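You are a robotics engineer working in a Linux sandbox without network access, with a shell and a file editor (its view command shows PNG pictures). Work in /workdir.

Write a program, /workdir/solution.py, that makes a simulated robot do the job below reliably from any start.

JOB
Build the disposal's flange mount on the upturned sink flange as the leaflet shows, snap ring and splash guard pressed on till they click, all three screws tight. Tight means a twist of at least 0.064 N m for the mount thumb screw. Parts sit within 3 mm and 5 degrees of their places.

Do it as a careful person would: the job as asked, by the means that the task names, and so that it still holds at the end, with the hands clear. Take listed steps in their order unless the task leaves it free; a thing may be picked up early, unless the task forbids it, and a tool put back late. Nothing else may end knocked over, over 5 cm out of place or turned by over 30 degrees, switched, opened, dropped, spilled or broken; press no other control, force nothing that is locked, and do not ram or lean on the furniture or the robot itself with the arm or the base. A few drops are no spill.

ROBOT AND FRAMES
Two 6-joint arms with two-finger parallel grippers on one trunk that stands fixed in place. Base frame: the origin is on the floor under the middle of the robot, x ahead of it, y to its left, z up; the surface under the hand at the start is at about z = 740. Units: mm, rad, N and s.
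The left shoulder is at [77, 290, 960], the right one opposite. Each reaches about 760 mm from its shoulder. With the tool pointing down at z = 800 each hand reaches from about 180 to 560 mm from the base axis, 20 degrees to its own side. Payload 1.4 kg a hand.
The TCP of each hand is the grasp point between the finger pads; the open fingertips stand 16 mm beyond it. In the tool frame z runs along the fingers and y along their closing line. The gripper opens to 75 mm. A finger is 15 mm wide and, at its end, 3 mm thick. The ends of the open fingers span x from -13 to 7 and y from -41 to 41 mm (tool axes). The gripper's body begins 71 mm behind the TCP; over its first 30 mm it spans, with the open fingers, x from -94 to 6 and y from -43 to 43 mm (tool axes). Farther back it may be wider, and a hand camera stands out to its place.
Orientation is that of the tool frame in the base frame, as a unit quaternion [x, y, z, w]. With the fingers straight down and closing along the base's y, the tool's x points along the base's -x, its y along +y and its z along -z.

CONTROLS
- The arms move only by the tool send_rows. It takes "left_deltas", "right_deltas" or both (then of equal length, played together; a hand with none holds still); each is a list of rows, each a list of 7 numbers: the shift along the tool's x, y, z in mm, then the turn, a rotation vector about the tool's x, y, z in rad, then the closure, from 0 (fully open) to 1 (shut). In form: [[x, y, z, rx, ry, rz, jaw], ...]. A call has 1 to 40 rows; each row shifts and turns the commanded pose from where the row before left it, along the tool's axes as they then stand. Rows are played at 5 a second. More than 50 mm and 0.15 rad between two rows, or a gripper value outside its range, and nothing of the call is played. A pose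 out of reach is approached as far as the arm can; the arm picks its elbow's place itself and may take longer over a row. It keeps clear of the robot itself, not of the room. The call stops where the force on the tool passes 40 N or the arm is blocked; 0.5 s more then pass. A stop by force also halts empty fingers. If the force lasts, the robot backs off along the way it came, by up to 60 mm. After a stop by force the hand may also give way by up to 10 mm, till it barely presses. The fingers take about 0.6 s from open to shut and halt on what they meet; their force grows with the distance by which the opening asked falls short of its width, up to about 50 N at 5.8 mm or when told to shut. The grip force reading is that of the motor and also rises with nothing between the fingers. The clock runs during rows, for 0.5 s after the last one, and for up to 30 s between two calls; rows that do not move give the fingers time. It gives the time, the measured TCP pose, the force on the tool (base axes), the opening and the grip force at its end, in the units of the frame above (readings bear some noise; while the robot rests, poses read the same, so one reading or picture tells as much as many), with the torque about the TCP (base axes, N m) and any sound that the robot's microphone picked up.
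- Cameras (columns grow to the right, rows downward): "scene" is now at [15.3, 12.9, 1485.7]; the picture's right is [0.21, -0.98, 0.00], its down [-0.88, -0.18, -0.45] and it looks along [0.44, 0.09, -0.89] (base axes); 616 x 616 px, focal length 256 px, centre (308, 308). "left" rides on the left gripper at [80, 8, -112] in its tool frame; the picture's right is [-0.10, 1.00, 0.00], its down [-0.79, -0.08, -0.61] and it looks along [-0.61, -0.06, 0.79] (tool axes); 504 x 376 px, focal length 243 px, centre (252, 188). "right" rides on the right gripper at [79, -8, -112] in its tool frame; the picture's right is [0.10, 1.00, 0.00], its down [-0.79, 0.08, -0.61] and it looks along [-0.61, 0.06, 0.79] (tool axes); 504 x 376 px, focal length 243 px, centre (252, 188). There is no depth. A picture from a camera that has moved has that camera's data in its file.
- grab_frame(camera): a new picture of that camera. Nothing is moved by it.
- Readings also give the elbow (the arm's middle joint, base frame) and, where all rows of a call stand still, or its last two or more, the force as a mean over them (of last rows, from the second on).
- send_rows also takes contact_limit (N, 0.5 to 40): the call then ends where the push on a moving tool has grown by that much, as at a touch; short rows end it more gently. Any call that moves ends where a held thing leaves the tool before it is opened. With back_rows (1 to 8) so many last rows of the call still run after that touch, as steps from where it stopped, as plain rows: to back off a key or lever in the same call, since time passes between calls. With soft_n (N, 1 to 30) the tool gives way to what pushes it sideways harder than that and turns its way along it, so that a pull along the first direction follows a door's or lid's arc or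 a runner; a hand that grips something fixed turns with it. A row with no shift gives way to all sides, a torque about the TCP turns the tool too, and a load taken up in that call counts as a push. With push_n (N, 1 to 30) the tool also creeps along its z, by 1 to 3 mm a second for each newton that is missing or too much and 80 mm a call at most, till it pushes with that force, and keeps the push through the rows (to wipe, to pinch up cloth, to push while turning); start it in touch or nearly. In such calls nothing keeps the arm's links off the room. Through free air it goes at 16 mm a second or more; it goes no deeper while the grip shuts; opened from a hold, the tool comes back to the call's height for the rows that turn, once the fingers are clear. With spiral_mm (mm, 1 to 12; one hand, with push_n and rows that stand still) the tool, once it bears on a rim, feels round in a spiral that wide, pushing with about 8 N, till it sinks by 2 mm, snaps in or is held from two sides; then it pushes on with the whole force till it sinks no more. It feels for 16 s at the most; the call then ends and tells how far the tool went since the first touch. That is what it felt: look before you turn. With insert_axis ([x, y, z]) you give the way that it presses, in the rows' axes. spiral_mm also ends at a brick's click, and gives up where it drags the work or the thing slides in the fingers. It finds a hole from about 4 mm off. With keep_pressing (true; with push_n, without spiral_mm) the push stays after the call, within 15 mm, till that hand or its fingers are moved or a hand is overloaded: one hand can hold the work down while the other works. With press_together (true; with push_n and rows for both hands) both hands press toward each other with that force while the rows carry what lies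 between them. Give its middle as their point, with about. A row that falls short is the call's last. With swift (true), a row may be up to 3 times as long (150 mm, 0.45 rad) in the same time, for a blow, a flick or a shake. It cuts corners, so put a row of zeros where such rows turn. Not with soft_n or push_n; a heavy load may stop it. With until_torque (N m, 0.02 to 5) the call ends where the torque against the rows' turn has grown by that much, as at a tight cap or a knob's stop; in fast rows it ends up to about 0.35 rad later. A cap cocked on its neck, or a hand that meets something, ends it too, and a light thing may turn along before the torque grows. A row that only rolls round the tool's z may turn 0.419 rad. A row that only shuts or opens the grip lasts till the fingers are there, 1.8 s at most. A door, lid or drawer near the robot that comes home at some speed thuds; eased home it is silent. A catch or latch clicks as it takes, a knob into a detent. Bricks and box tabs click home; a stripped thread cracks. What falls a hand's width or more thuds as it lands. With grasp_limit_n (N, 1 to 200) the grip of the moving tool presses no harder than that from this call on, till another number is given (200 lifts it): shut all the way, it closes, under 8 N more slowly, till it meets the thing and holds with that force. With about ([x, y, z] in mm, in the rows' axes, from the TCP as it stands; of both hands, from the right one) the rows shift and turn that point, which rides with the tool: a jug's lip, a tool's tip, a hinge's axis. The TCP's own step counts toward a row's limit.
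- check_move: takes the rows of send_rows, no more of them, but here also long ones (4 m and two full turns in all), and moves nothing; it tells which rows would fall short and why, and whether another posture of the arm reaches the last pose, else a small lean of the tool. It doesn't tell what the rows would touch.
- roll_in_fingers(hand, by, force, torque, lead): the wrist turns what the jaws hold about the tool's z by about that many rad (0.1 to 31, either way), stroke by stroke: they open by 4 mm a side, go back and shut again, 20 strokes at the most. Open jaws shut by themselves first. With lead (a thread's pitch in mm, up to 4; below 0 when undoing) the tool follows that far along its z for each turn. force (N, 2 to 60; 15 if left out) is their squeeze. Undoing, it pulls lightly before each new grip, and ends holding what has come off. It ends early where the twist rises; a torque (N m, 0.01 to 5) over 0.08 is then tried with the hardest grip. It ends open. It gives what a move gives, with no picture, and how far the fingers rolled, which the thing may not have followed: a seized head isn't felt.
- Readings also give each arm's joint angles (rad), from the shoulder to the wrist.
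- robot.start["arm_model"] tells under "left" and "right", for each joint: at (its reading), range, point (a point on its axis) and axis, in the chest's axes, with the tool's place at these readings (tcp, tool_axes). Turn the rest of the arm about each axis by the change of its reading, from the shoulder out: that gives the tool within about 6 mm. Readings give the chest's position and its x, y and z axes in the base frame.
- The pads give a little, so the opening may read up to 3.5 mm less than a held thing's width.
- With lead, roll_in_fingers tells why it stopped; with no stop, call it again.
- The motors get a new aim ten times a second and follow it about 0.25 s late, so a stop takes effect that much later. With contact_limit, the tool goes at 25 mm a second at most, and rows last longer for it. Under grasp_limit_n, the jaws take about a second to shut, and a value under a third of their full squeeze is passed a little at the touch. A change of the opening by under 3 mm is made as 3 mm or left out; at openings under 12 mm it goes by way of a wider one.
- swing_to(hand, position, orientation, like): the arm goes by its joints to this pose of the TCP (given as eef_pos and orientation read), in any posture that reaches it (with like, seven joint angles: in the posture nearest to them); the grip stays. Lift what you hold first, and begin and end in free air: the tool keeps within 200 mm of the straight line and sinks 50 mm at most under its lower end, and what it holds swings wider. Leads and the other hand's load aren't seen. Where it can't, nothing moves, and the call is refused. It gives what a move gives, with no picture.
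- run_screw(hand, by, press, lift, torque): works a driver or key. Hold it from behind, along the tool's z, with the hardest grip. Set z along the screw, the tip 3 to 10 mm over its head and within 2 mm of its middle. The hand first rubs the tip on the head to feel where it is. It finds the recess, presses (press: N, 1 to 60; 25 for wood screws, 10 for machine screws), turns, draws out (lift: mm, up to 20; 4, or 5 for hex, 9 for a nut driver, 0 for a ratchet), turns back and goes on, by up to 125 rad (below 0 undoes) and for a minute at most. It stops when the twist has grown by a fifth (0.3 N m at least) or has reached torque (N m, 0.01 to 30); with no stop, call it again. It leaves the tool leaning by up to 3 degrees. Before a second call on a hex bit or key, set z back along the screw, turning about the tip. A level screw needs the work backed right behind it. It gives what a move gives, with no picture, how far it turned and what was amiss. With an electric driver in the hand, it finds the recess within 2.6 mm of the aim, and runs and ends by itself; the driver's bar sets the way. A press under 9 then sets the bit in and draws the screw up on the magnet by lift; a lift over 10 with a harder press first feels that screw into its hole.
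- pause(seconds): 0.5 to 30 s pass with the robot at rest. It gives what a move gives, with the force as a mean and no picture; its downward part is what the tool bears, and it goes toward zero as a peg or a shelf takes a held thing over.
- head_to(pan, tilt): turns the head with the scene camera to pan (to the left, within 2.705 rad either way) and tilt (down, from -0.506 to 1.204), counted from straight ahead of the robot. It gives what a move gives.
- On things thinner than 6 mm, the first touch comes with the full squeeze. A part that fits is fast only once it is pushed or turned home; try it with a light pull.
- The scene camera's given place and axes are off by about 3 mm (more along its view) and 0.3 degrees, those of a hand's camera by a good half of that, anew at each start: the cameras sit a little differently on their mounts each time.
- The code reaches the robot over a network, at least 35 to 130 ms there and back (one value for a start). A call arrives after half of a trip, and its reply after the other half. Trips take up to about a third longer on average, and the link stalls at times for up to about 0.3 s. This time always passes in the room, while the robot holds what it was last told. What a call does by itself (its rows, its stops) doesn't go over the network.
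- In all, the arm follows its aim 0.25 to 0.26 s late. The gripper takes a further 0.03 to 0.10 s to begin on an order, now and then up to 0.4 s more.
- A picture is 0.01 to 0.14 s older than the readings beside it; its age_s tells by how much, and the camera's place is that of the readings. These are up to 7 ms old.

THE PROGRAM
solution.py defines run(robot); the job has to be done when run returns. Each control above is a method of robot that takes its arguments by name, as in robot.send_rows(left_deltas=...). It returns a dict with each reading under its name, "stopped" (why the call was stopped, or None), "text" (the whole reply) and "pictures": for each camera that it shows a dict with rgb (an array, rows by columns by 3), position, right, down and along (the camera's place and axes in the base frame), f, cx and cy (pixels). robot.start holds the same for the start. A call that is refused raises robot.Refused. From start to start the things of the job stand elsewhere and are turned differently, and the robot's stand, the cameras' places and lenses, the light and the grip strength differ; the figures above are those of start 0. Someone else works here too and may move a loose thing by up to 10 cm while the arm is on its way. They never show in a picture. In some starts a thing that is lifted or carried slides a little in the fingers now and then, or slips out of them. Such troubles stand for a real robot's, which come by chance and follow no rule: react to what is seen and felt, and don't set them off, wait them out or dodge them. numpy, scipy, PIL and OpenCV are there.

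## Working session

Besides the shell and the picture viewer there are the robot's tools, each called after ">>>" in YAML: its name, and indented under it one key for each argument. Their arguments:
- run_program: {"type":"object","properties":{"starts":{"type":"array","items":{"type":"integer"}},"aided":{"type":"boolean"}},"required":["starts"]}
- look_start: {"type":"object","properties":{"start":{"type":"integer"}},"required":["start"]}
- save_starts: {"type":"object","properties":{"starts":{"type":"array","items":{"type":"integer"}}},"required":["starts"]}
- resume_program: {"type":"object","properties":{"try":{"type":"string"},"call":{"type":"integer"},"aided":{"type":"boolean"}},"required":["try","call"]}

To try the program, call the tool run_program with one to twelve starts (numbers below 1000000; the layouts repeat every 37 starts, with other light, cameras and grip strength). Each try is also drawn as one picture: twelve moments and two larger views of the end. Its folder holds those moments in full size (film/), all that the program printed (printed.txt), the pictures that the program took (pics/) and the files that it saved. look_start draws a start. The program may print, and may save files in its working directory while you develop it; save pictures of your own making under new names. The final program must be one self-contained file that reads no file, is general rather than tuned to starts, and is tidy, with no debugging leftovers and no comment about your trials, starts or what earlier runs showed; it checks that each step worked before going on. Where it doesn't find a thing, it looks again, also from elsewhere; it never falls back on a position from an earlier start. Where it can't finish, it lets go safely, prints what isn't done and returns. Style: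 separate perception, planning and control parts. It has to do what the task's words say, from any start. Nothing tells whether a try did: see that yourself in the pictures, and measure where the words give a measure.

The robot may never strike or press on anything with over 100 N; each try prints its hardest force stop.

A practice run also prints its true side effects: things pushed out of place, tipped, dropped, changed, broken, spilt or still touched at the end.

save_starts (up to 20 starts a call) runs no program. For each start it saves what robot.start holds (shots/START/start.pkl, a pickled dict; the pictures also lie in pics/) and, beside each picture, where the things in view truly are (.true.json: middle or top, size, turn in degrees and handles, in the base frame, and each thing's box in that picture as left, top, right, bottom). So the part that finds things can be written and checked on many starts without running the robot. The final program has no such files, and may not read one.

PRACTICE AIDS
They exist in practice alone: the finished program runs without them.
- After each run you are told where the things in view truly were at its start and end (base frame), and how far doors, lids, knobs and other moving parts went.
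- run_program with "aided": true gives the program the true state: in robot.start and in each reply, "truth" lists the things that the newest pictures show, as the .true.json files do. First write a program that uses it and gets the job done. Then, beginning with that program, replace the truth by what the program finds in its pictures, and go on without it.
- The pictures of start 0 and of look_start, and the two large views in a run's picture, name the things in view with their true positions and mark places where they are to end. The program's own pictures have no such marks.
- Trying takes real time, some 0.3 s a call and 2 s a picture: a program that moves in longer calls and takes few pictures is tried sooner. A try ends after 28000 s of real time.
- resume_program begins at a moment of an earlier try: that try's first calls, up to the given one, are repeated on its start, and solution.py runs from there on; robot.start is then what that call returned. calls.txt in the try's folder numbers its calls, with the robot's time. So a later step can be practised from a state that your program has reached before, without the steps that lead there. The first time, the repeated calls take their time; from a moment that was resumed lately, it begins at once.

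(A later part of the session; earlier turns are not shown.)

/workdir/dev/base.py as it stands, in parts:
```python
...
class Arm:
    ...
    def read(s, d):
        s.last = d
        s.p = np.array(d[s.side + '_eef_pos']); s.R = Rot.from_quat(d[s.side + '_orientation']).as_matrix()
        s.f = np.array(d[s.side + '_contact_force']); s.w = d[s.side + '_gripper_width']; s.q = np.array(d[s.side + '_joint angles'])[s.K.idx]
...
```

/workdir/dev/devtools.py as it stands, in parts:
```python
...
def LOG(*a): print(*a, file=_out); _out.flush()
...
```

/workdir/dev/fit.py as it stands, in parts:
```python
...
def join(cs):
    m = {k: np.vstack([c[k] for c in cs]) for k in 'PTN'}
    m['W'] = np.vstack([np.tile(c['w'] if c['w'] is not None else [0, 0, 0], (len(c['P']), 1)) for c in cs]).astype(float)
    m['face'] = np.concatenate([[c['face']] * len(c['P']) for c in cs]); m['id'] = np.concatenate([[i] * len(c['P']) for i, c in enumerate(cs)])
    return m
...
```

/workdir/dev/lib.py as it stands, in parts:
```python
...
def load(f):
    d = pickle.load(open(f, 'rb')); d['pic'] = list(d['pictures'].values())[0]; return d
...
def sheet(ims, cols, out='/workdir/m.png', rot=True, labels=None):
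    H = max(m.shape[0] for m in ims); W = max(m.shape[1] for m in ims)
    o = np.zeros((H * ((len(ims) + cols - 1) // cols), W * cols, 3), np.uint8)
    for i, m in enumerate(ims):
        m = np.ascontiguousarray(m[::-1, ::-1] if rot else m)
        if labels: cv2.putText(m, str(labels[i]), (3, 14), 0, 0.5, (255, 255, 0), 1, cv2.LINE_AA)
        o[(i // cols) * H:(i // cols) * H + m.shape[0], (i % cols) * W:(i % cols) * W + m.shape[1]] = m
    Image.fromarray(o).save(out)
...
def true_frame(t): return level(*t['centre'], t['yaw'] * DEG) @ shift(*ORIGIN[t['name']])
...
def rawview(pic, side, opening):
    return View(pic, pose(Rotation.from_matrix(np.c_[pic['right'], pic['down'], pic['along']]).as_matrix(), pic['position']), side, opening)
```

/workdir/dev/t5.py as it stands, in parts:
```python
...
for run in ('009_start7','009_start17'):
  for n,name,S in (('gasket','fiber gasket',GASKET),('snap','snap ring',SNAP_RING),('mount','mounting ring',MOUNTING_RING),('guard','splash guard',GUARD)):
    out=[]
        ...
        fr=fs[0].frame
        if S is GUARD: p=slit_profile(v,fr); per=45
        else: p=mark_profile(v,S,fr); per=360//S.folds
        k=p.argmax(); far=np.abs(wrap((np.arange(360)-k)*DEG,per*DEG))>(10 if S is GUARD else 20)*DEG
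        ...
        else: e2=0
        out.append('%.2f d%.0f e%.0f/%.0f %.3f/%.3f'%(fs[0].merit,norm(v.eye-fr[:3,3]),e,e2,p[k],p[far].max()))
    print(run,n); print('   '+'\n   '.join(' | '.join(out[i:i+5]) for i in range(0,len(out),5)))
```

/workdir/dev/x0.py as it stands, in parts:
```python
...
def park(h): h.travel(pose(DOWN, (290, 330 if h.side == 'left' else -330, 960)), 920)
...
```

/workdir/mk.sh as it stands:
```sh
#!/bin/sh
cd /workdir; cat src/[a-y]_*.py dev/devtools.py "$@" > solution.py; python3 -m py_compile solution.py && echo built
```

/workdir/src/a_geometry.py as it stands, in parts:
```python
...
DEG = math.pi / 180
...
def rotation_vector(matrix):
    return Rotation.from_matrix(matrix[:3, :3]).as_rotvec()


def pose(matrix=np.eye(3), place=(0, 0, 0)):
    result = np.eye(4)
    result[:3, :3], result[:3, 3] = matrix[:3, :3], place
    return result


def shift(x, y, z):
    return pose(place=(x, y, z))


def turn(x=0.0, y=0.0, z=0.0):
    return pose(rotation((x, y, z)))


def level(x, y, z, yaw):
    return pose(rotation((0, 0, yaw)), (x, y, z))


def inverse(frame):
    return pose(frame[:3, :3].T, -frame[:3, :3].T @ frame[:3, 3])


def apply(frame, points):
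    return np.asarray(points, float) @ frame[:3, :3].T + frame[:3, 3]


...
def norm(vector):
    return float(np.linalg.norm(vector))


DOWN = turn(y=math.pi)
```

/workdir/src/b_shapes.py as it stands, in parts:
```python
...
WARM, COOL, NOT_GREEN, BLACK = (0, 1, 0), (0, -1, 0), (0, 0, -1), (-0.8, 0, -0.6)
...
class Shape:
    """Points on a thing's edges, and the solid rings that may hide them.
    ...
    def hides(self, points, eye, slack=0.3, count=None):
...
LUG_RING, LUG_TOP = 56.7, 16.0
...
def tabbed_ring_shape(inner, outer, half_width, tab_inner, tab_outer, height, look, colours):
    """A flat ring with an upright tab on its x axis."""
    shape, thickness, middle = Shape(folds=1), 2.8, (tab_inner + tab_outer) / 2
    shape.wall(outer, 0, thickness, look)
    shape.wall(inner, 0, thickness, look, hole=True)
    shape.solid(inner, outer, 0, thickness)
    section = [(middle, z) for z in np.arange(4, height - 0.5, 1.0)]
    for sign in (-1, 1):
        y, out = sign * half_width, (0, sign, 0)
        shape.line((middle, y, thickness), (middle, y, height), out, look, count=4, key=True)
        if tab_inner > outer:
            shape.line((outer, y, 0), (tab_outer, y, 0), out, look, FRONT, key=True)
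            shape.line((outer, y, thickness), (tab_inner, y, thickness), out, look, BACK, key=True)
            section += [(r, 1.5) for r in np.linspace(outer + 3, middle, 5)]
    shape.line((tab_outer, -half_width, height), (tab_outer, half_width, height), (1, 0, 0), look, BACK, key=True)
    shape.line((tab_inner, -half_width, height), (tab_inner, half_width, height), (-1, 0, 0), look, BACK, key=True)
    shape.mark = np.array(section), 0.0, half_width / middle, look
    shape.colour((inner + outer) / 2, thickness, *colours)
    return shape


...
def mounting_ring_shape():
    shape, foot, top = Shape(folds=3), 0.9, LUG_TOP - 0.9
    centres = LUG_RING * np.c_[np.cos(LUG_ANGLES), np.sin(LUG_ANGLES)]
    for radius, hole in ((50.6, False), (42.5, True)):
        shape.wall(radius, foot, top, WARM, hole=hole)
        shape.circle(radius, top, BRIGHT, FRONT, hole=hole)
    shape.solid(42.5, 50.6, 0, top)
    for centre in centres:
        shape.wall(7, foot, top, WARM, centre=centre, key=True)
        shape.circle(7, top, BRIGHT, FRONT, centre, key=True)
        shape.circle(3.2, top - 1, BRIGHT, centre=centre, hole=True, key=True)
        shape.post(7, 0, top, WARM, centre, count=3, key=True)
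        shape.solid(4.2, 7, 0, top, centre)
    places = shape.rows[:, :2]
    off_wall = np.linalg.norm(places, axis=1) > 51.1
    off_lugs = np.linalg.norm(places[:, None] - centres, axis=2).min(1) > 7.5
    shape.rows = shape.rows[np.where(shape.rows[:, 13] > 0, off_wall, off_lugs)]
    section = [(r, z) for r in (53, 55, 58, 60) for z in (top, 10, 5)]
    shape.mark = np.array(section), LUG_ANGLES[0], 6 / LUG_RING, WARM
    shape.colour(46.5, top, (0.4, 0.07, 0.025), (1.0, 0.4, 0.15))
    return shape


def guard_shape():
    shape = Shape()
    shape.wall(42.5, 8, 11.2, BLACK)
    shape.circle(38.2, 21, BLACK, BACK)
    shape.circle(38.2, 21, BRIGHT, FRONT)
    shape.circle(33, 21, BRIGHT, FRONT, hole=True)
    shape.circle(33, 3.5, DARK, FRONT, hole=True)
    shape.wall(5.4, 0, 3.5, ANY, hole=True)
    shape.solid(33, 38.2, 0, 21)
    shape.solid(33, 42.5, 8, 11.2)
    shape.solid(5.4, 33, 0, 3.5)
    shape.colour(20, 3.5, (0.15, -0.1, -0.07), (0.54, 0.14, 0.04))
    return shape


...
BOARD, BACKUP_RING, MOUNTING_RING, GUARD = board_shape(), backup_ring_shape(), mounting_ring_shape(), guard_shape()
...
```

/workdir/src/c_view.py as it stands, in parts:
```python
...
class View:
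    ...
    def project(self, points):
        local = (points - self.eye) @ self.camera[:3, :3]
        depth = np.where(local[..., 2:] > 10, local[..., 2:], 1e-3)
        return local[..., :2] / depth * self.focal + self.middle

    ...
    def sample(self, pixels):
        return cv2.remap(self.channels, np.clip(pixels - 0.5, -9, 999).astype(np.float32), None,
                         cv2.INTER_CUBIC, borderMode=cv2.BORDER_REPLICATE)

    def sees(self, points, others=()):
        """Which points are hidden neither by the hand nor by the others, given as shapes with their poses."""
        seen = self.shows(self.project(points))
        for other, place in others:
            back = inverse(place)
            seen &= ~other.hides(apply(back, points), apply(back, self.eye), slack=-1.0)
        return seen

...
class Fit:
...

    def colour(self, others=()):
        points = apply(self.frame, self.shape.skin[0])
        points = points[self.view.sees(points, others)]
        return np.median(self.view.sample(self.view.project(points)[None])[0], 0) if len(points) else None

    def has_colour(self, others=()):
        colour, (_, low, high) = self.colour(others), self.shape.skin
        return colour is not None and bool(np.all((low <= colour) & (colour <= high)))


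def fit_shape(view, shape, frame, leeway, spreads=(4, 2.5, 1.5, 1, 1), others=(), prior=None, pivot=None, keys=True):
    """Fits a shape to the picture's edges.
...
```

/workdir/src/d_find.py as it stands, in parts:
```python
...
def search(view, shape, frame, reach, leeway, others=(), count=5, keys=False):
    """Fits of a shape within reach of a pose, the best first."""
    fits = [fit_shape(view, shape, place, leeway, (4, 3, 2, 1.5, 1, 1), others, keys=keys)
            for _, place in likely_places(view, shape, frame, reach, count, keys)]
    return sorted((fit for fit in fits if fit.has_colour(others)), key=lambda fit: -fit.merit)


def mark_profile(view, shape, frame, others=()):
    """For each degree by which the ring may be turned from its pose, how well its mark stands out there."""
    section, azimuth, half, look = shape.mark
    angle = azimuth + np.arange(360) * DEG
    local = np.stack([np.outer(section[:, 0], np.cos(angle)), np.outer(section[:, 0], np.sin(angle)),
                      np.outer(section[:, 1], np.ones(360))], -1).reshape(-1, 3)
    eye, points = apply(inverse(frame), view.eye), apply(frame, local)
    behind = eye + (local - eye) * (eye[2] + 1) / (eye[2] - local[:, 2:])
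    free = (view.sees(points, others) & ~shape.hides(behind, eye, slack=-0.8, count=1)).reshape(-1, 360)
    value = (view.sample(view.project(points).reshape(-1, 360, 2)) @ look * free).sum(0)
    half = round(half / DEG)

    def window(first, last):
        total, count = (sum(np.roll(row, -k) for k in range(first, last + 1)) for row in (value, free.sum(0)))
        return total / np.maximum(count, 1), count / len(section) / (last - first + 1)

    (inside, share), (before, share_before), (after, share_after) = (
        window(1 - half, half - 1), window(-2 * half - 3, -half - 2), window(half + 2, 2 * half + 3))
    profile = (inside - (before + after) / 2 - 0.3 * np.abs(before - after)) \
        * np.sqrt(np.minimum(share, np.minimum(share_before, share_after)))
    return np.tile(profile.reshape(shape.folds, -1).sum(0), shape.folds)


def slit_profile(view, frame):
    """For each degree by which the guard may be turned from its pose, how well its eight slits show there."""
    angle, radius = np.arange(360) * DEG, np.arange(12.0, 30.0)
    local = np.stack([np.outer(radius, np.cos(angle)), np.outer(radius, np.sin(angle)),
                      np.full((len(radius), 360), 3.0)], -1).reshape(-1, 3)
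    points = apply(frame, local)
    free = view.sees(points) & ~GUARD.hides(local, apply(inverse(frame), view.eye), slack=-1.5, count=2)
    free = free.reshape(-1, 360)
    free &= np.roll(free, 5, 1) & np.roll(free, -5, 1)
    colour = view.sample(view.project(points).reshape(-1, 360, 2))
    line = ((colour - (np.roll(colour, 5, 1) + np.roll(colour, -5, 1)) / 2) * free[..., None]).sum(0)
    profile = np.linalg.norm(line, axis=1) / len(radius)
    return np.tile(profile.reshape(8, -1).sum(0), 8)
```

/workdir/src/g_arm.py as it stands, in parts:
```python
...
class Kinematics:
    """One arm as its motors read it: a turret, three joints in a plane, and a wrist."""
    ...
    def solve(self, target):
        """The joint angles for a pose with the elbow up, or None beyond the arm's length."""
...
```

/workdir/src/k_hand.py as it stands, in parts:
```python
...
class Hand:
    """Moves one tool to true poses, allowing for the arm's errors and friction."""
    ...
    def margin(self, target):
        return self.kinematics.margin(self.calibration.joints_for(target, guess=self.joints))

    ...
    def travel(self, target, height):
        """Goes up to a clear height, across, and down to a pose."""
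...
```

View /workdir/m.png

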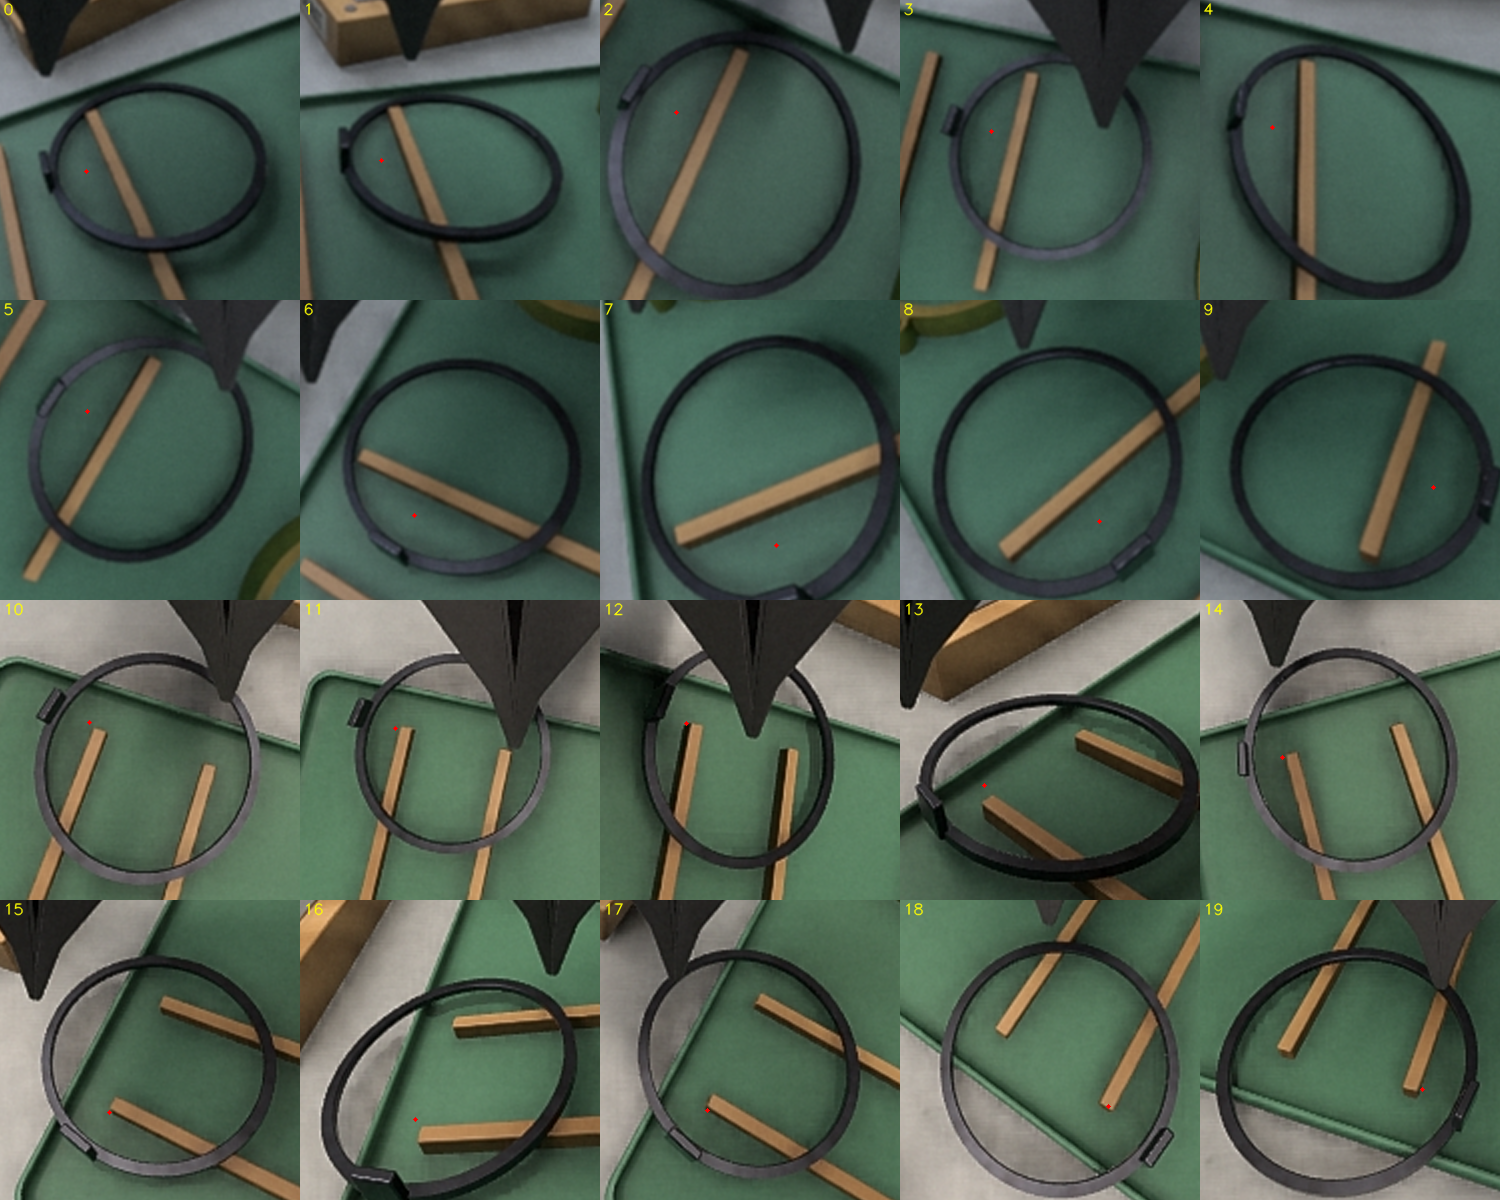

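```bash
cd /workdir; python3 - <<'E'
p='src/d_find.py'; s=open(p).read()
a=s.index('def mark_profile'); b=s.index('def slit_profile')
s=s[:a]+'''def mark_profile(fit, others=()):
    """For each degree by which the ring may be turned from its pose, how well its mark stands out there."""
    view, shape, frame = fit.view, fit.shape, fit.frame
    section, azimuth, half = shape.mark
    local = swept(section, azimuth)
    eye, points = apply(inverse(frame), view.eye), apply(frame, local)
    behind = eye + (local - eye) * (eye[2] + 1) / (eye[2] - local[:, 2:])
    free = (view.sees(points, others) & ~shape.hides(behind, eye, slack=-0.8, count=1)).reshape(-1, 360)
    unlike = (view.sample(view.project(points).reshape(-1, 360, 2)) - fit.colour(others, 30)) / [0.1, 0.09, 0.045]
    unlike[..., 0] = np.maximum(unlike[..., 0], 0)
    alike = (np.exp(-0.5 * (unlike ** 2).sum(2)) * free).sum(0)
    half = round(half / DEG)

    def window(first, last):
        total, count = (sum(np.roll(row, -k) for k in range(first, last + 1)) for row in (alike, free.sum(0)))
        return total / np.maximum(count, 1), count / len(section) / (last - first + 1)

    (inside, share), (before, share_before), (after, share_after) = (
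        window(1 - half, half - 1), window(-2 * half - 3, -half - 2), window(half + 2, 2 * half + 3))
    profile = (inside - (before + after) / 2 - 0.3 * np.abs(before - after)) \\
        * np.sqrt(np.minimum(share, np.minimum(share_before, share_after)))
    return np.tile(profile.reshape(shape.folds, -1).sum(0), shape.folds)


def slit_profile(fit, others=()):
    """For each degree by which the guard may be turned from its pose, how well its eight slits show there."""
    view, frame = fit.view, fit.frame
    local = swept(np.array([(radius, 3.0) for radius in range(12, 30)]))
    points = apply(frame, local)
    free = view.sees(points, others) & ~GUARD.hides(local, apply(inverse(frame), view.eye), slack=-1.5, count=2)
    free = free.reshape(-1, 360)
    free &= np.roll(free, 5, 1) & np.roll(free, -5, 1)
    colour = view.sample(view.project(points).reshape(-1, 360, 2))
    line = ((colour - (np.roll(colour, 5, 1) + np.roll(colour, -5, 1)) / 2) * free[..., None]).mean(0)
    return 3 * np.tile(np.linalg.norm(line, axis=1).reshape(8, -1).sum(0), 8)
'''
s=s.replace('def mark_profile','''def swept(section, azimuth=0.0):
    """Points given by radius and height, at each degree round the z axis."""
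    angle = azimuth + np.arange(360) * DEG
    return np.stack([np.outer(section[:, 0], np.cos(angle)), np.outer(section[:, 0], np.sin(angle)),
                     np.outer(section[:, 1], np.ones(360))], -1).reshape(-1, 3)


def mark_profile''')
open(p,'w').write(s)
p='src/b_shapes.py'; s=open(p).read()
s=s.replace("0.0, half_width / middle, look","0.0, half_width / middle").replace("6 / LUG_RING, WARM","6 / LUG_RING")
s=s.replace("def guard_shape():\n    shape = Shape()","def guard_shape():\n    shape = Shape(folds=8)")
open(p,'w').write(s)
p='src/c_view.py'; s=open(p).read()
s=s.replace('''    def colour(self, others=()):
        points = apply(self.frame, self.shape.skin[0])
        points = points[self.view.sees(points, others)]
        return np.median(self.view.sample(self.view.project(points)[None])[0], 0) if len(points) else None

    def has_colour(self, others=()):
        colour, (_, low, high) = self.colour(others), self.shape.skin
        return colour is not None and bool(np.all((low <= colour) & (colour <= high)))
''','''    def colour(self, others=(), percentile=50):
        """The face's brightness at this percentile, with its middling warmth and greenness."""
        points = apply(self.frame, self.shape.skin[0])
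        points = points[self.view.sees(points, others)]
        if not len(points):
            return np.full(3, -9.0)
        samples = self.view.sample(self.view.project(points)[None])[0]
        return np.r_[np.percentile(samples[:, 0], percentile), np.median(samples[:, 1:], 0)]

    def has_colour(self, others=()):
        colour, (_, low, high) = self.colour(others), self.shape.skin
        return bool(np.all((low <= colour) & (colour <= high)))
''')
open(p,'w').write(s)
p='dev/t5.py'; s=open(p).read()
s=s.replace("slit_profile(v,fr)","slit_profile(fs[0])").replace("mark_profile(v,S,fr)","mark_profile(fs[0])").replace(",('guard','splash guard',GUARD)",",").replace("%.3f/%.3f","%.2f/%.2f")
open(p,'w').write(s)
E
OMP_NUM_THREADS=1 python3 dev/t5.py
```

```text
009_start7 gasket
   0.75 d231 e0/-0 0.80/0.00 | 0.81 d252 e0/-0 0.80/0.01 | 0.82 d229 e-1/-1 0.63/0.00 | 0.79 d222 e-0/-0 0.57/0.00 | 0.85 d248 e1/0 0.47/0.00
   0.85 d242 e1/1 0.59/0.00 | 0.80 d217 e0/-0 0.51/0.00 | 0.82 d229 e0/-0 0.53/0.00 | 0.75 d217 e0/0 0.48/0.00 | 0.80 d198 e155/155 0.00/0.00
009_start7 snap
   0.81 d232 e-60/-61 0.03/0.01 | 0.81 d223 e6/7 0.05/0.02 | 0.76 d195 e-43/-46 0.01/0.01 | 0.78 d233 e1/2 0.63/0.01 | 0.82 d209 e-50/-52 0.00/0.00
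   0.80 d212 e69/72 0.00/0.00 | 0.80 d218 e-67/-70 0.01/0.00 | 0.78 d192 e-62/-66 0.00/0.00 | 0.79 d195 e150/151 0.00/0.00 | 0.81 d197 e70/72 0.01/0.00
009_start7 mount
   0.70 d208 e2/2 1.76/0.00 | 0.67 d209 e3/2 0.94/0.00 | 0.78 d225 e2/2 1.29/-0.00 | 0.38 d202 e1/1 0.77/0.07 | 0.71 d217 e2/2 1.45/0.00
   0.68 d196 e2/2 1.04/0.00 | 0.76 d206 e2/2 1.39/0.00 | 0.68 d200 e2/2 0.50/0.00 | 0.75 d220 e2/2 1.46/0.00 | 0.63 d200 e2/2 1.07/-0.00
009_start17 gasket
   0.76 d223 e-1/-1 0.80/0.00 | 0.72 d237 e0/-0 0.89/0.00 | 0.81 d222 e173/174 0.00/0.00 | 0.77 d218 e0/-0 0.96/0.02 | 0.82 d231 e-1/-1 0.35/0.00
   0.77 d223 e-0/-0 0.90/0.00 | 0.82 d221 e-0/-1 0.91/0.00 | 0.79 d246 e0/-1 0.91/0.01 | 0.85 d233 e-1/-1 0.66/0.01 | 0.76 d216 e0/-0 0.74/0.00
009_start17 snap
   0.59 d220 e4/3 0.62/0.00 | 0.82 d239 e-2/-2 0.58/0.02 | 0.87 d213 e116/118 0.00/0.00 | 0.48 d201 e-8/-10 0.02/0.01 | 0.86 d231 e-58/-60 0.05/0.02
   0.85 d216 e-137/-136 0.01/0.00 | 0.49 d208 e-150/-151 0.00/0.00 | 0.90 d218 e120/122 0.01/0.00 | 0.64 d215 e121/123 0.02/0.00 | 0.92 d191 e123/126 0.00/0.00
009_start17 mount
   0.44 d212 e-0/-0 1.01/0.11 | 0.80 d208 e0/-1 1.12/-0.00 | 0.81 d222 e-1/-1 0.95/0.00 | 0.81 d212 e-2/-1 1.20/0.00 | 0.73 d202 e0/-1 0.70/0.00
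   0.70 d190 e-1/-1 0.67/0.00 | 0.76 d214 e-1/-0 0.71/-0.00 | 0.73 d195 e-1/-1 1.11/0.00 | 0.71 d221 e-2/-1 1.42/-0.00 | 0.70 d195 e-3/-2 0.69/0.00
```

```bash
cd /workdir; cat > dev/t7.py <<'E'
exec(open('/workdir/dev/lib.py').read())
import json
ims=[];out=[]
for s in range(0,37):
    d=pickle.load(open(f'shots/{s}/start.pkl','rb')); th=[]
    for c in ('scene','left','right'): th+=json.load(open(f'shots/{s}/pics/000_{c}.true.json'))['things']
    g=true_frame([t for t in th if t['name']=='upturned sink flange'][0])
    for side in ('left','right'):
        v=rawview(d['pictures'][side],side,75)
        b=max((fit_shape(v,BOARD,shift(dx,dy,0)@g,[30,30,15,.06,.06,.15],(8,6,4,3,2,1.5,1,1)) for dx in(-15,15) for dy in (-15,15)),key=lambda f:f.merit)
        if b.merit<.6: continue
        for k in range(4):
            F=b.frame@turn(z=k*math.pi/2); e=apply(inverse(F),v.eye)-[0,-100,15]; c=-e[1]/norm(e)
            if c<.2: continue
            P=apply(F,np.stack(np.meshgrid(np.arange(-100,100.),[-100.],np.arange(0,30.),indexing='ij'),-1).reshape(-1,3))
            S=v.sample(v.project(P).reshape(200,30,2)); ok=v.sees(P).reshape(200,30)
            mid=S[40:160,9:22][ok[40:160,9:22]]; ends=np.r_[S[3:12,9:22][ok[3:12,9:22]],S[188:197,9:22][ok[188:197,9:22]]]
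            if len(mid)>400: out.append((k,c,np.median(mid[:,1]),np.median(ends[:,1]) if len(ends) else 9,np.std(mid[:,0])))
            if k==0 and len(ims)<24: ims.append(cv2.resize(cv2.remap(d['pictures'][side]['rgb'],v.project(P).reshape(200,30,2).transpose(1,0,2).astype(np.float32)-.5,None,cv2.INTER_CUBIC),None,fx=2,fy=2)[::-1])
out=np.array(out)
for k in (0,1):
    o=out[(out[:,0]==0)==(k==0)]; print(len(o)); print(np.percentile(o[:,1:],[0,10,50,90,100],0))
sheet(ims,3,rot=False)
E
OMP_NUM_THREADS=1 python3 dev/t7.py
```

```text
33
[[0.2  0.01 0.1  0.02]
 [0.25 0.02 0.13 0.04]
 [0.41 0.05 0.17 0.05]
 [0.51 0.08 0.22 0.07]
 [0.67 0.13 0.24 0.09]]
43
[[0.2  0.1  0.1  0.01]
 [0.24 0.12 0.12 0.01]
 [0.38 0.17 0.17 0.02]
 [0.53 0.2  0.2  0.02]
 [0.72 0.21 0.22 0.02]]
```

View /workdir/m.png

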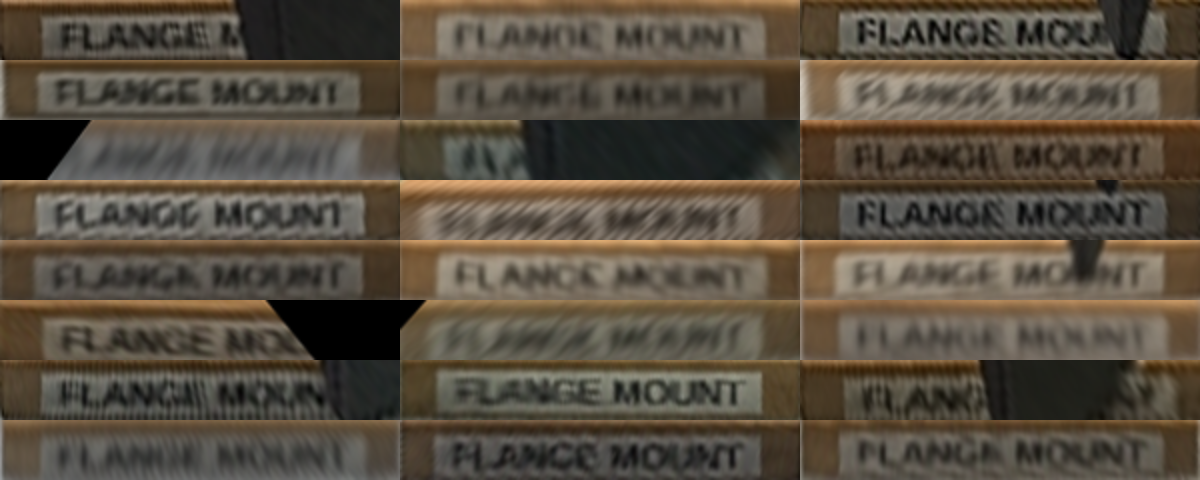

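```bash
cd /workdir; cat > dev/x14.py <<'E'
import re
def run(robot):
    L, R = Hand(robot, 'left'), Hand(robot, 'right'); park(R); h = L
    h.travel(pose(DOWN, (380, 200, 900)), 900)
    def row(a, b): s = inverse(a) @ b; return [*map(float, s[:3, 3]), *map(float, rotation_vector(s)), 1.]
    for z in (770, 900):
      for y in (20, 160, 300, 400):
        for lean_ in (-15, 0, 30):
            o = []
            for yaw in (-100, -50, 0, 50):
                P = [level(x, y, z, yaw * DEG) @ DOWN @ turn(y=-lean_ * DEG) for x in range(380, 100, -20)]
                P = list(itertools.takewhile(lambda T: h.kinematics.margin(h.kinematics.solve(T)) > 0, itertools.dropwhile(lambda T: h.kinematics.margin(h.kinematics.solve(T)) <= 0, P)))
                if not P: o.append('-'); continue
                t = robot.check_move(left_deltas=[row(a, b) for a, b in zip([h.aim] + P, P)])['text']
                m = re.search(r'row (\d+): ([^;]*)', t)
                o.append('%d: lim %d' % (yaw, P[-1][0, 3]) + (' X %d %s' % (P[int(m.group(1)) - 1][0, 3], m.group(2)[-22:]) if m else ''))
            LOG(z, y, lean_, ' | '.join(o))
    LOG(t)
E
./mk.sh dev/x0.py dev/x14.py
```

```text
built
```

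>>> run_program:
  starts: [7]
  aided: true

```text
start 7: the program ran to its end; ended at 9 s after 96 calls; force stops 0; side effects: none; picture: runs/034_start7/film.png
truly, at the start (base frame, mm): upturned sink flange middle [368.0, 29.0, 777.0], turned -78.0 degrees; fiber gasket middle [227.0, 335.0, 760.0], turned 81.0 degrees; backup ring middle [439.0, 296.0, 750.0], turned -92.0 degrees; mounting ring middle [462.0, -207.0, 752.0], turned -89.0 degrees; snap ring middle [329.0, -178.0, 756.0], turned 177.0 degrees; mount thumb screw middle [252.0, -327.0, 773.0], turned -89.0 degrees; mount thumb screw middle [302.0, -326.0, 773.0], turned -89.0 degrees; mount thumb screw middle [352.0, -324.0, 773.0], turned -89.0 degrees; splash guard middle [416.0, -321.0, 754.0], turned -89.0 degrees; backup ring tray middle [364.0, 298.0, 746.0], turned -92.0 degrees; mounting ring tray middle [375.0, -249.0, 751.0], turned -89.0 degrees
truly, at the end (base frame, mm): upturned sink flange middle [368.0, 29.0, 777.0], turned -78.0 degrees; fiber gasket middle [227.0, 335.0, 760.0], turned 81.0 degrees; backup ring middle [439.0, 296.0, 750.0], turned -92.0 degrees; mounting ring middle [462.0, -207.0, 752.0], turned -89.0 degrees; snap ring middle [329.0, -178.0, 756.0], turned 177.0 degrees; mount thumb screw middle [252.0, -327.0, 773.0], turned -89.0 degrees; mount thumb screw middle [302.0, -326.0, 773.0], turned -89.0 degrees; mount thumb screw middle [352.0, -324.0, 773.0], turned -89.0 degrees; splash guard middle [416.0, -321.0, 754.0], turned -89.0 degrees; backup ring tray middle [364.0, 298.0, 746.0], turned -92.0 degrees; mounting ring tray middle [375.0, -249.0, 751.0], turned -89.0 degrees; blue work t-shirt middle [777.0, 149.0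, 780.0], its own corners (two of the hem, then the upper outer ends) [[660.0, 159.0, 742.0], [788.0, 167.0, 742.0], [676.0, 45.0, 742.0], [704.0, 219.0, 741.0]], the middle of its top edge [911.0, 125.0, 745.0], 13% lying open
```

```bash
cd /workdir; cut -c1-230 runs/034_start7/out.txt; python3 - <<'E'
exec(open('/workdir/dev/lib.py').read())
d=pickle.load(open('shots/0/start.pkl','rb')); k=Kinematics(d['arm_model']['left'],np.array(d['chest position'])); print(k.limits.T, k.points, k.wrist, k.rest)
E
```

```text
770 20 -15 -100: lim 120 X 240  meet the robot's body | -50: lim 120 X 200  meet the robot's body | 0: lim 120 X 160  meet the robot's body | 50: lim 120 X 200  meet the robot's body
770 20 0 -100: lim 120 X 220  meet the robot's body | -50: lim 120 X 200  meet the robot's body | 0: lim 120 X 160  meet the robot's body | 50: lim 140 X 200  meet the robot's body
770 20 30 -100: lim 120 X 220  meet the robot's body | -50: lim 120 X 240  meet the robot's body | 0: lim 120 X 300  meet the robot's body | 50: lim 240 X 260  meet the robot's body
770 160 -15 -100: lim 120 X 240  meet the robot's body | -50: lim 120 X 200  meet the robot's body | 0: lim 120 X 160  meet the robot's body | 50: lim 120 X 200  meet the robot's body
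770 160 0 -100: lim 120 X 220  meet the robot's body | -50: lim 120 X 200  meet the robot's body | 0: lim 120 X 160  meet the robot's body | 50: lim 120 X 200  meet the robot's body
770 160 30 -100: lim 140 X 220  meet the robot's body | -50: lim 180 X 240  meet the robot's body | 0: lim 120 X 300  meet the robot's body | 50: lim 180 X 260  meet the robot's body
770 300 -15 -100: lim 120 X 240  meet the robot's body | -50: lim 120 X 200  meet the robot's body | 0: lim 120 X 160  meet the robot's body | 50: lim 120 X 200  meet the robot's body
770 300 0 -100: lim 160 X 220  meet the robot's body | -50: lim 120 X 200  meet the robot's body | 0: lim 120 X 200  meet the robot's body | 50: lim 120 X 200  meet the robot's body
770 300 30 -100: lim 240 | -50: lim 200 X 240  meet the robot's body | 0: lim 240 X 300  meet the robot's body | 50: lim 200 X 260  meet the robot's body
770 400 -15 -100: lim 180 X 240  meet the robot's body | -50: lim 120 X 200  meet the robot's body | 0: lim 120 X 160  meet the robot's body | 50: lim 120 X 180  meet the robot's body
770 400 0 -100: lim 260 | -50: lim 120 X 200  meet the robot's body | 0: lim 120 X 160  meet the robot's body | 50: lim 120 X 200  meet the robot's body
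770 400 30 - | -50: lim 160 X 220  meet the robot's body | 0: lim 120 X 300  meet the robot's body | 50: lim 220 X 260  meet the robot's body
900 20 -15 -100: lim 120 | -50: lim 120 | 0: lim 120 | 50: lim 120
900 20 0 -100: lim 120 | -50: lim 120 | 0: lim 120 | 50: lim 140
900 20 30 -100: lim 120 | -50: lim 120 | 0: lim 120 X 120  meet the robot's body | 50: lim 240
900 160 -15 -100: lim 120 | -50: lim 120 | 0: lim 120 | 50: lim 120
900 160 0 -100: lim 120 | -50: lim 120 | 0: lim 120 | 50: lim 120
900 160 30 -100: lim 120 | -50: lim 120 X 200  meet the robot's body | 0: lim 120 | 50: lim 180
900 300 -15 -100: lim 120 X 180  meet the robot's body | -50: lim 120 X 140  meet the robot's body | 0: lim 120 X 160  meet the robot's body | 50: lim 120 X 140  meet the robot's body
900 300 0 -100: lim 120 X 180  meet the robot's body | -50: lim 120 X 160  meet the robot's body | 0: lim 120 X 200  meet the robot's body | 50: lim 120 X 160  meet the robot's body
900 300 30 -100: lim 240 | -50: lim 120 X 180  meet the robot's body | 0: lim 120 X 260  meet the robot's body | 50: lim 120 X 180  meet the robot's body
900 400 -15 -100: lim 140 X 200  meet the robot's body | -50: lim 120 X 140  meet the robot's body | 0: lim 120 | 50: lim 120
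900 400 0 -100: lim 260 | -50: lim 120 X 140  meet the robot's body | 0: lim 120 X 120  meet the robot's body | 50: lim 120 X 160  meet the robot's body
900 400 30 - | -50: lim 160 | 0: lim 120 X 140  meet the robot's body | 50: lim 120 X 220  meet the robot's body
left hand would fall short: row 9, 10, 11, 12, 13, 14 (row 9: the arm would meet the robot's body; short by 19.0 mm and 0.0 rad; no clear posture reaches the last pose from here; it does with the tool turned by [-0.297, -0.349, -0
[[-2.58 -1.54  0.03 -1.54  0.03 -2.06]
 [ 3.02  2.06  3.05  1.54  3.11  2.06]] [[  60.   300.1  919.2]
 [  77.4  290.2  960.1]
 [ 128.2  261.4 1217.6]
 [ 347.5  136.9 1210.7]
 [ 382.2  117.2 1136.9]
 [ 348.1  136.8 1101.4]] [ -43.94    0.01 -166.24] [0.52 0.22 1.61 1.3  1.58 0.51]
```

```bash
cd /workdir; cat > dev/x14.py <<'E'
import re
def run(robot):
    L, R = Hand(robot, 'left'), Hand(robot, 'right'); park(R); h = L
    h.travel(pose(DOWN, (380, 100, 900)), 900); rec = []
    def row(a, b): s = inverse(a) @ b; return [*map(float, s[:3, 3]), *map(float, rotation_vector(s)), 1.]
    for z in (770, 800, 830, 860):
        for lean_ in (-15, 0, 15, 30):
            o = []
            for yaw in (-110, -90, -70, -50, -30, 0, 30, 60):
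                P = [level(x, 100, z, yaw * DEG) @ DOWN @ turn(y=-lean_ * DEG) for x in [380, *range(324, 130, -5)]]
                t = robot.check_move(left_deltas=[row(a, b) for a, b in zip([h.aim] + P, P)])['text']
                m = re.search(r'row (\d+): the arm would meet the robot', t)
                x = P[int(m.group(1)) - 1][0, 3] if m else 0; o.append('%3d' % x); rec.append((z, lean_, yaw, x))
            LOG(z, '%3d' % lean_, ' '.join(o))
    pickle.dump(rec, open('body.pkl', 'wb'))
E
./mk.sh dev/x0.py dev/x14.py
```

```text
built
```

>>> run_program:
  starts: [7]
  aided: true

```text
start 7: the program ran to its end; ended at 12 s after 130 calls; force stops 0; side effects: none; picture: runs/035_start7/film.png
truly, at the start (base frame, mm): upturned sink flange middle [368.0, 29.0, 777.0], turned -78.0 degrees; fiber gasket middle [227.0, 335.0, 760.0], turned 81.0 degrees; backup ring middle [439.0, 296.0, 750.0], turned -92.0 degrees; mounting ring middle [462.0, -207.0, 752.0], turned -89.0 degrees; snap ring middle [329.0, -178.0, 756.0], turned 177.0 degrees; mount thumb screw middle [252.0, -327.0, 773.0], turned -89.0 degrees; mount thumb screw middle [302.0, -326.0, 773.0], turned -89.0 degrees; mount thumb screw middle [352.0, -324.0, 773.0], turned -89.0 degrees; splash guard middle [416.0, -321.0, 754.0], turned -89.0 degrees; backup ring tray middle [364.0, 298.0, 746.0], turned -92.0 degrees; mounting ring tray middle [375.0, -249.0, 751.0], turned -89.0 degrees
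truly, at the end (base frame, mm): upturned sink flange middle [368.0, 29.0, 777.0], turned -78.0 degrees; fiber gasket middle [227.0, 335.0, 760.0], turned 81.0 degrees; backup ring middle [439.0, 296.0, 750.0], turned -92.0 degrees; mounting ring middle [462.0, -207.0, 752.0], turned -89.0 degrees; snap ring middle [329.0, -178.0, 756.0], turned 177.0 degrees; mount thumb screw middle [252.0, -327.0, 773.0], turned -89.0 degrees; mount thumb screw middle [302.0, -326.0, 773.0], turned -89.0 degrees; mount thumb screw middle [352.0, -324.0, 773.0], turned -89.0 degrees; splash guard middle [416.0, -321.0, 754.0], turned -89.0 degrees; mounting ring tray middle [375.0, -249.0, 751.0], turned -89.0 degrees; backup ring tray middle [364.0, 298.0, 746.0], turned -92.0 degrees; blue work t-shirt middle [777.0, 149.0, 780.0], its own corners (two of the hem, then the upper outer ends) [[660.0, 159.0, 742.0], [788.0, 167.0, 742.0], [676.0, 45.0, 742.0], [704.0, 219.0, 741.0]], the middle of its top edge [911.0, 125.0, 745.0], 13% lying open
```

```bash
cd /workdir; cat runs/035_start7/out.txt
```

```text
770 -15 254 224 214 199 184 159 184 209
770   0 249 224 219 209 194 164 194 214
770  15 244 224 224 239 269 284 274 234
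770  30 234 224 229 254 289 309 299 249
800 -15 254 224 214 199 184 164 184 209
800   0 249 224 219 209 194 164 194 214
800  15 229 219 224 219 209 179 209 219
800  30 219 219 229 254 289 309 299 249
830 -15 254 219 209 194 189 169 189 199
830   0 224 209 209 199 189 164 189 204
830  15 214 209 214 209 199 174 199 209
830  30 209 214 219 214 209 179 209   0
860 -15 209 204 199 194 189 169 189 199
860   0 204 199 199 194 184 164 184 199
860  15 204 199 199 194 184 164 184 199
860  30 204 204 199 194 189 164 189   0
```

```bash
cd /workdir; for r in 019 020 021 022 023; do echo == $r; cut -c1-215 runs/${r}_start7/out.txt | grep -v settle | tail -9; done; echo; cut -c1-200 runs/031_start10/out.txt | tail -8
```

```text
== 019
push 30 [-0.9 -0.9 29.7] ['left_mean force: [-0.95, 0.23, 26.84]', 'right_mean force: [0.46, -0.01, 0.02]']
board 0.84 0.80 [371.2 27.9 734.6 | yaw -76.9 tilt 0.0,0.1] tip [21.19  0.01 58.99] f [-0.9 -0.9 29.7]
     truth snap ring [368.0, 28.0, 804.0] -86.0 1 [795.0, 814.0]
resync [ 0.1  1.2  5.2  0.   0.  -0. ] [-0.1 -0.2  3.3]
board 0.86 0.84 [372.0 28.5 738.2 | yaw -76.9 tilt -0.2,0.1] tip [20.6  -0.34 60.52] f [-0.1 -0.2  3.3]
     truth snap ring [368.0, 28.0, 806.0] -87.0 1 [797.0, 815.0]
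board 0.91 0.91 [371.0 27.8 738.6 | yaw -77.0 tilt -0.0,0.2] tip [19.06  1.57 94.78] f [-0.4  0.3 -0.5]
     truth snap ring [368.0, 28.0, 805.0] -87.0 0 [798.0, 813.0]
CHECKPOINT five call 320
== 020
130 20 [381.8 6.5 842.2 | yaw 130.0 tilt 12.6,-15.0]
130 30 [386.4 0.9 836.0 | yaw 130.0 tilt 18.4,-21.9]
130 40 [390.3 -3.7 828.6 | yaw 130.0 tilt 23.7,-28.2]
140 20 [385.7 10.4 842.2 | yaw 140.0 tilt 15.0,-12.6]
140 30 [391.2 5.8 836.0 | yaw 140.0 tilt 21.9,-18.4]
140 40 [395.8 1.9 828.6 | yaw 140.0 tilt 28.2,-23.7]
150 20 [388.9 15.0 842.2 | yaw 150.0 tilt 17.0,-9.8]
[330.7 -52.6 823.2 | yaw 70.0 tilt -11.2,-30.9] 0.7824717554973333 [377.2 1.5 814.8 | yaw -76.9 tilt -0.5,0.1]
   [312 t=419 send_rows {}] None ['right hand out of reach, approached as far as the arm can: row 9 (row 9: the arm would meet the other arm; short by 20.0 mm and 0.087 rad)']
== 021
[269.1 -78.7 791.0 | yaw 50.0 tilt -15.6,-18.5] 0.6067766234561542
   [312 t=419 send_rows {}] None ['right hand out of reach, approached as far as the arm can: row 10 (row 10: the arm would meet the other arm; short by 26.0 mm and 0.087 rad)', 'the right forearm leant on something
== 022
     truth backup ring [368.0, 28.0, 783.0] -126.0 0 [777.0, 790.0]
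     truth mounting ring [374.0, 30.0, 788.0] -79.0 0 [780.0, 796.0]
     truth snap ring [368.0, 28.0, 804.0] -86.0 1 [796.0, 812.0]
   [328 t=434 send_rows {}] stopped in row 5 (left hand): the arm was blocked (hand on something outside); the commanded pose is now the measured one ['stops so far: 1', 'stopped in row 5 (left hand): the arm was bl
[0.0, 0.0, 0.9] stopped in row 5 (left hand): the arm was blocked (hand on something outside); the commanded pose is now the measured one
board 0.85 0.83 [371.0 28.5 738.2 | yaw -76.9 tilt -0.1,0.1] tip [20.18 -0.59 59.75] f [0.  0.  0.9]
     truth backup ring [368.0, 28.0, 783.0] -126.0 0 [777.0, 790.0]
     truth mounting ring [374.0, 30.0, 788.0] -79.0 0 [780.0, 796.0]
     truth snap ring [368.0, 28.0, 804.0] -86.0 0 [796.0, 811.0]
== 023
84 [-1.89  2.01 29.14] dq [  12.87 -145.85  -61.83  199.88    5.72   -2.5 ] tau [   -66.63 -11590.24  -5191.83   1624.      511.36     89.44] K [ -5175.85  79469.19  83967.41   8124.88  89420.85 -35828.55]
88 [-2.4   2.07 30.78] dq [  13.81 -151.07  -63.82  209.28    7.48   -1.61] tau [    66.9  -12198.33  -5383.99   1790.69    493.09    111.89] K [  4844.12  80748.16  84366.97   8556.41  65924.17 -69376.02]
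92 [-2.24  1.82 31.1 ] dq [  12.81 -156.8   -62.43  217.4     5.     -2.67] tau [    97.06 -12344.91  -5500.19   1758.44    477.43    113.19] K [  7579.65  78730.95  88100.77   8088.68  95503.55 -42430.68]
96 [-2.72  2.08 32.52] dq [  13.52 -160.94  -64.01  227.31    6.51   -2.04] tau [   158.49 -12827.9   -5583.64   1965.55    481.57    134.31] K [ 11723.65  79705.46  87225.88   8647.06  73950.66 -65934.52]
100 [-3.58  3.26 33.67] dq [  13.97 -169.31  -64.28  235.93    6.52   -1.58] tau [    46.58 -13080.52  -5357.62   2355.18    534.94    161.69] K [   3333.86   77257.28   83349.02    9982.62   82098.95 -102048.84]
   [339 t=454 send_rows {}] stopped in row 4 (left hand): the arm was blocked (hand on something outside); the commanded pose is now the measured one ['stops so far: 1', 'stopped in row 4 (left hand): the arm was bl
104 [-4.85  2.78 35.34] dq [  15.6  -189.99  -82.82  277.96   12.22  -10.01] tau [   570.32 -13731.23  -5631.72   2559.05    399.7     218.87] K [ 36549.24  72273.7   67996.55   9206.45  32714.06 -21863.18]
board 0.86 0.85 [370.7 27.7 737.7 | yaw -77.2 tilt -0.2,-0.0] tip [18.35  0.32 60.31] f [-0.6  0.2  1.6]
     truth snap ring [368.0, 28.0, 804.0] -86.0 0 [796.0, 811.0]

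14 [-13.    0.    3.9] lead [-81.24   3.22   5.6    1.86  17.35  -3.9 ] moved [-42.52   0.93   0.85  -0.29   1.65  -0.64] f [14.   0.6 -1.3] 4.2
15 [-13.    0.    3.9] lead [-78.25   3.63   5.46   1.73  16.81  -3.96] moved [-51.63   1.02   0.79  -0.15   2.21  -0.56] f [11.3  1.3 -0.7] 4.2
16 [-13.    0.    3.9] lead [-82.63   4.14   5.12   2.03  17.43  -3.98] moved [-53.43   1.1    0.98  -0.38   1.59  -0.57] f [13.7  0.2 -2.3] 4.2
17 [-13.    0.    3.9] lead [-81.48   4.85   4.8    2.06  17.27  -3.91] moved [-60.67   0.91   1.14  -0.36   1.76  -0.64] f [13.4  0.7 -2.3] 4.2
18 [-13.    0.    3.9] lead [-83.11   5.56   4.38   2.19  17.33  -3.99] moved [-65.14   0.76   1.4   -0.45   1.69  -0.57] f [14.2  0.9 -2.9] 4.2
19 [-13.    0.    3.9] lead [-81.32   6.17   4.47   2.04  17.2   -4.05] moved [-72.99   0.65   1.15  -0.28   1.84  -0.47] f [11.4  1.1 -0.3] 4.2
20 [-13.    0.    3.9] lead [-83.71   6.59   4.17   2.29  17.48  -4.07] moved [-76.68   0.82   1.33  -0.47   1.55  -0.48] f [13.8 -0.3 -1.9] 4.2
21 [-13.    0.    3.9] lead [-79.47   7.1    4.37   2.12  17.01  -3.96] moved [-86.92   0.79   0.98  -0.26   2.02  -0.56] f [10.9  1.  -2. ] 4.2
```

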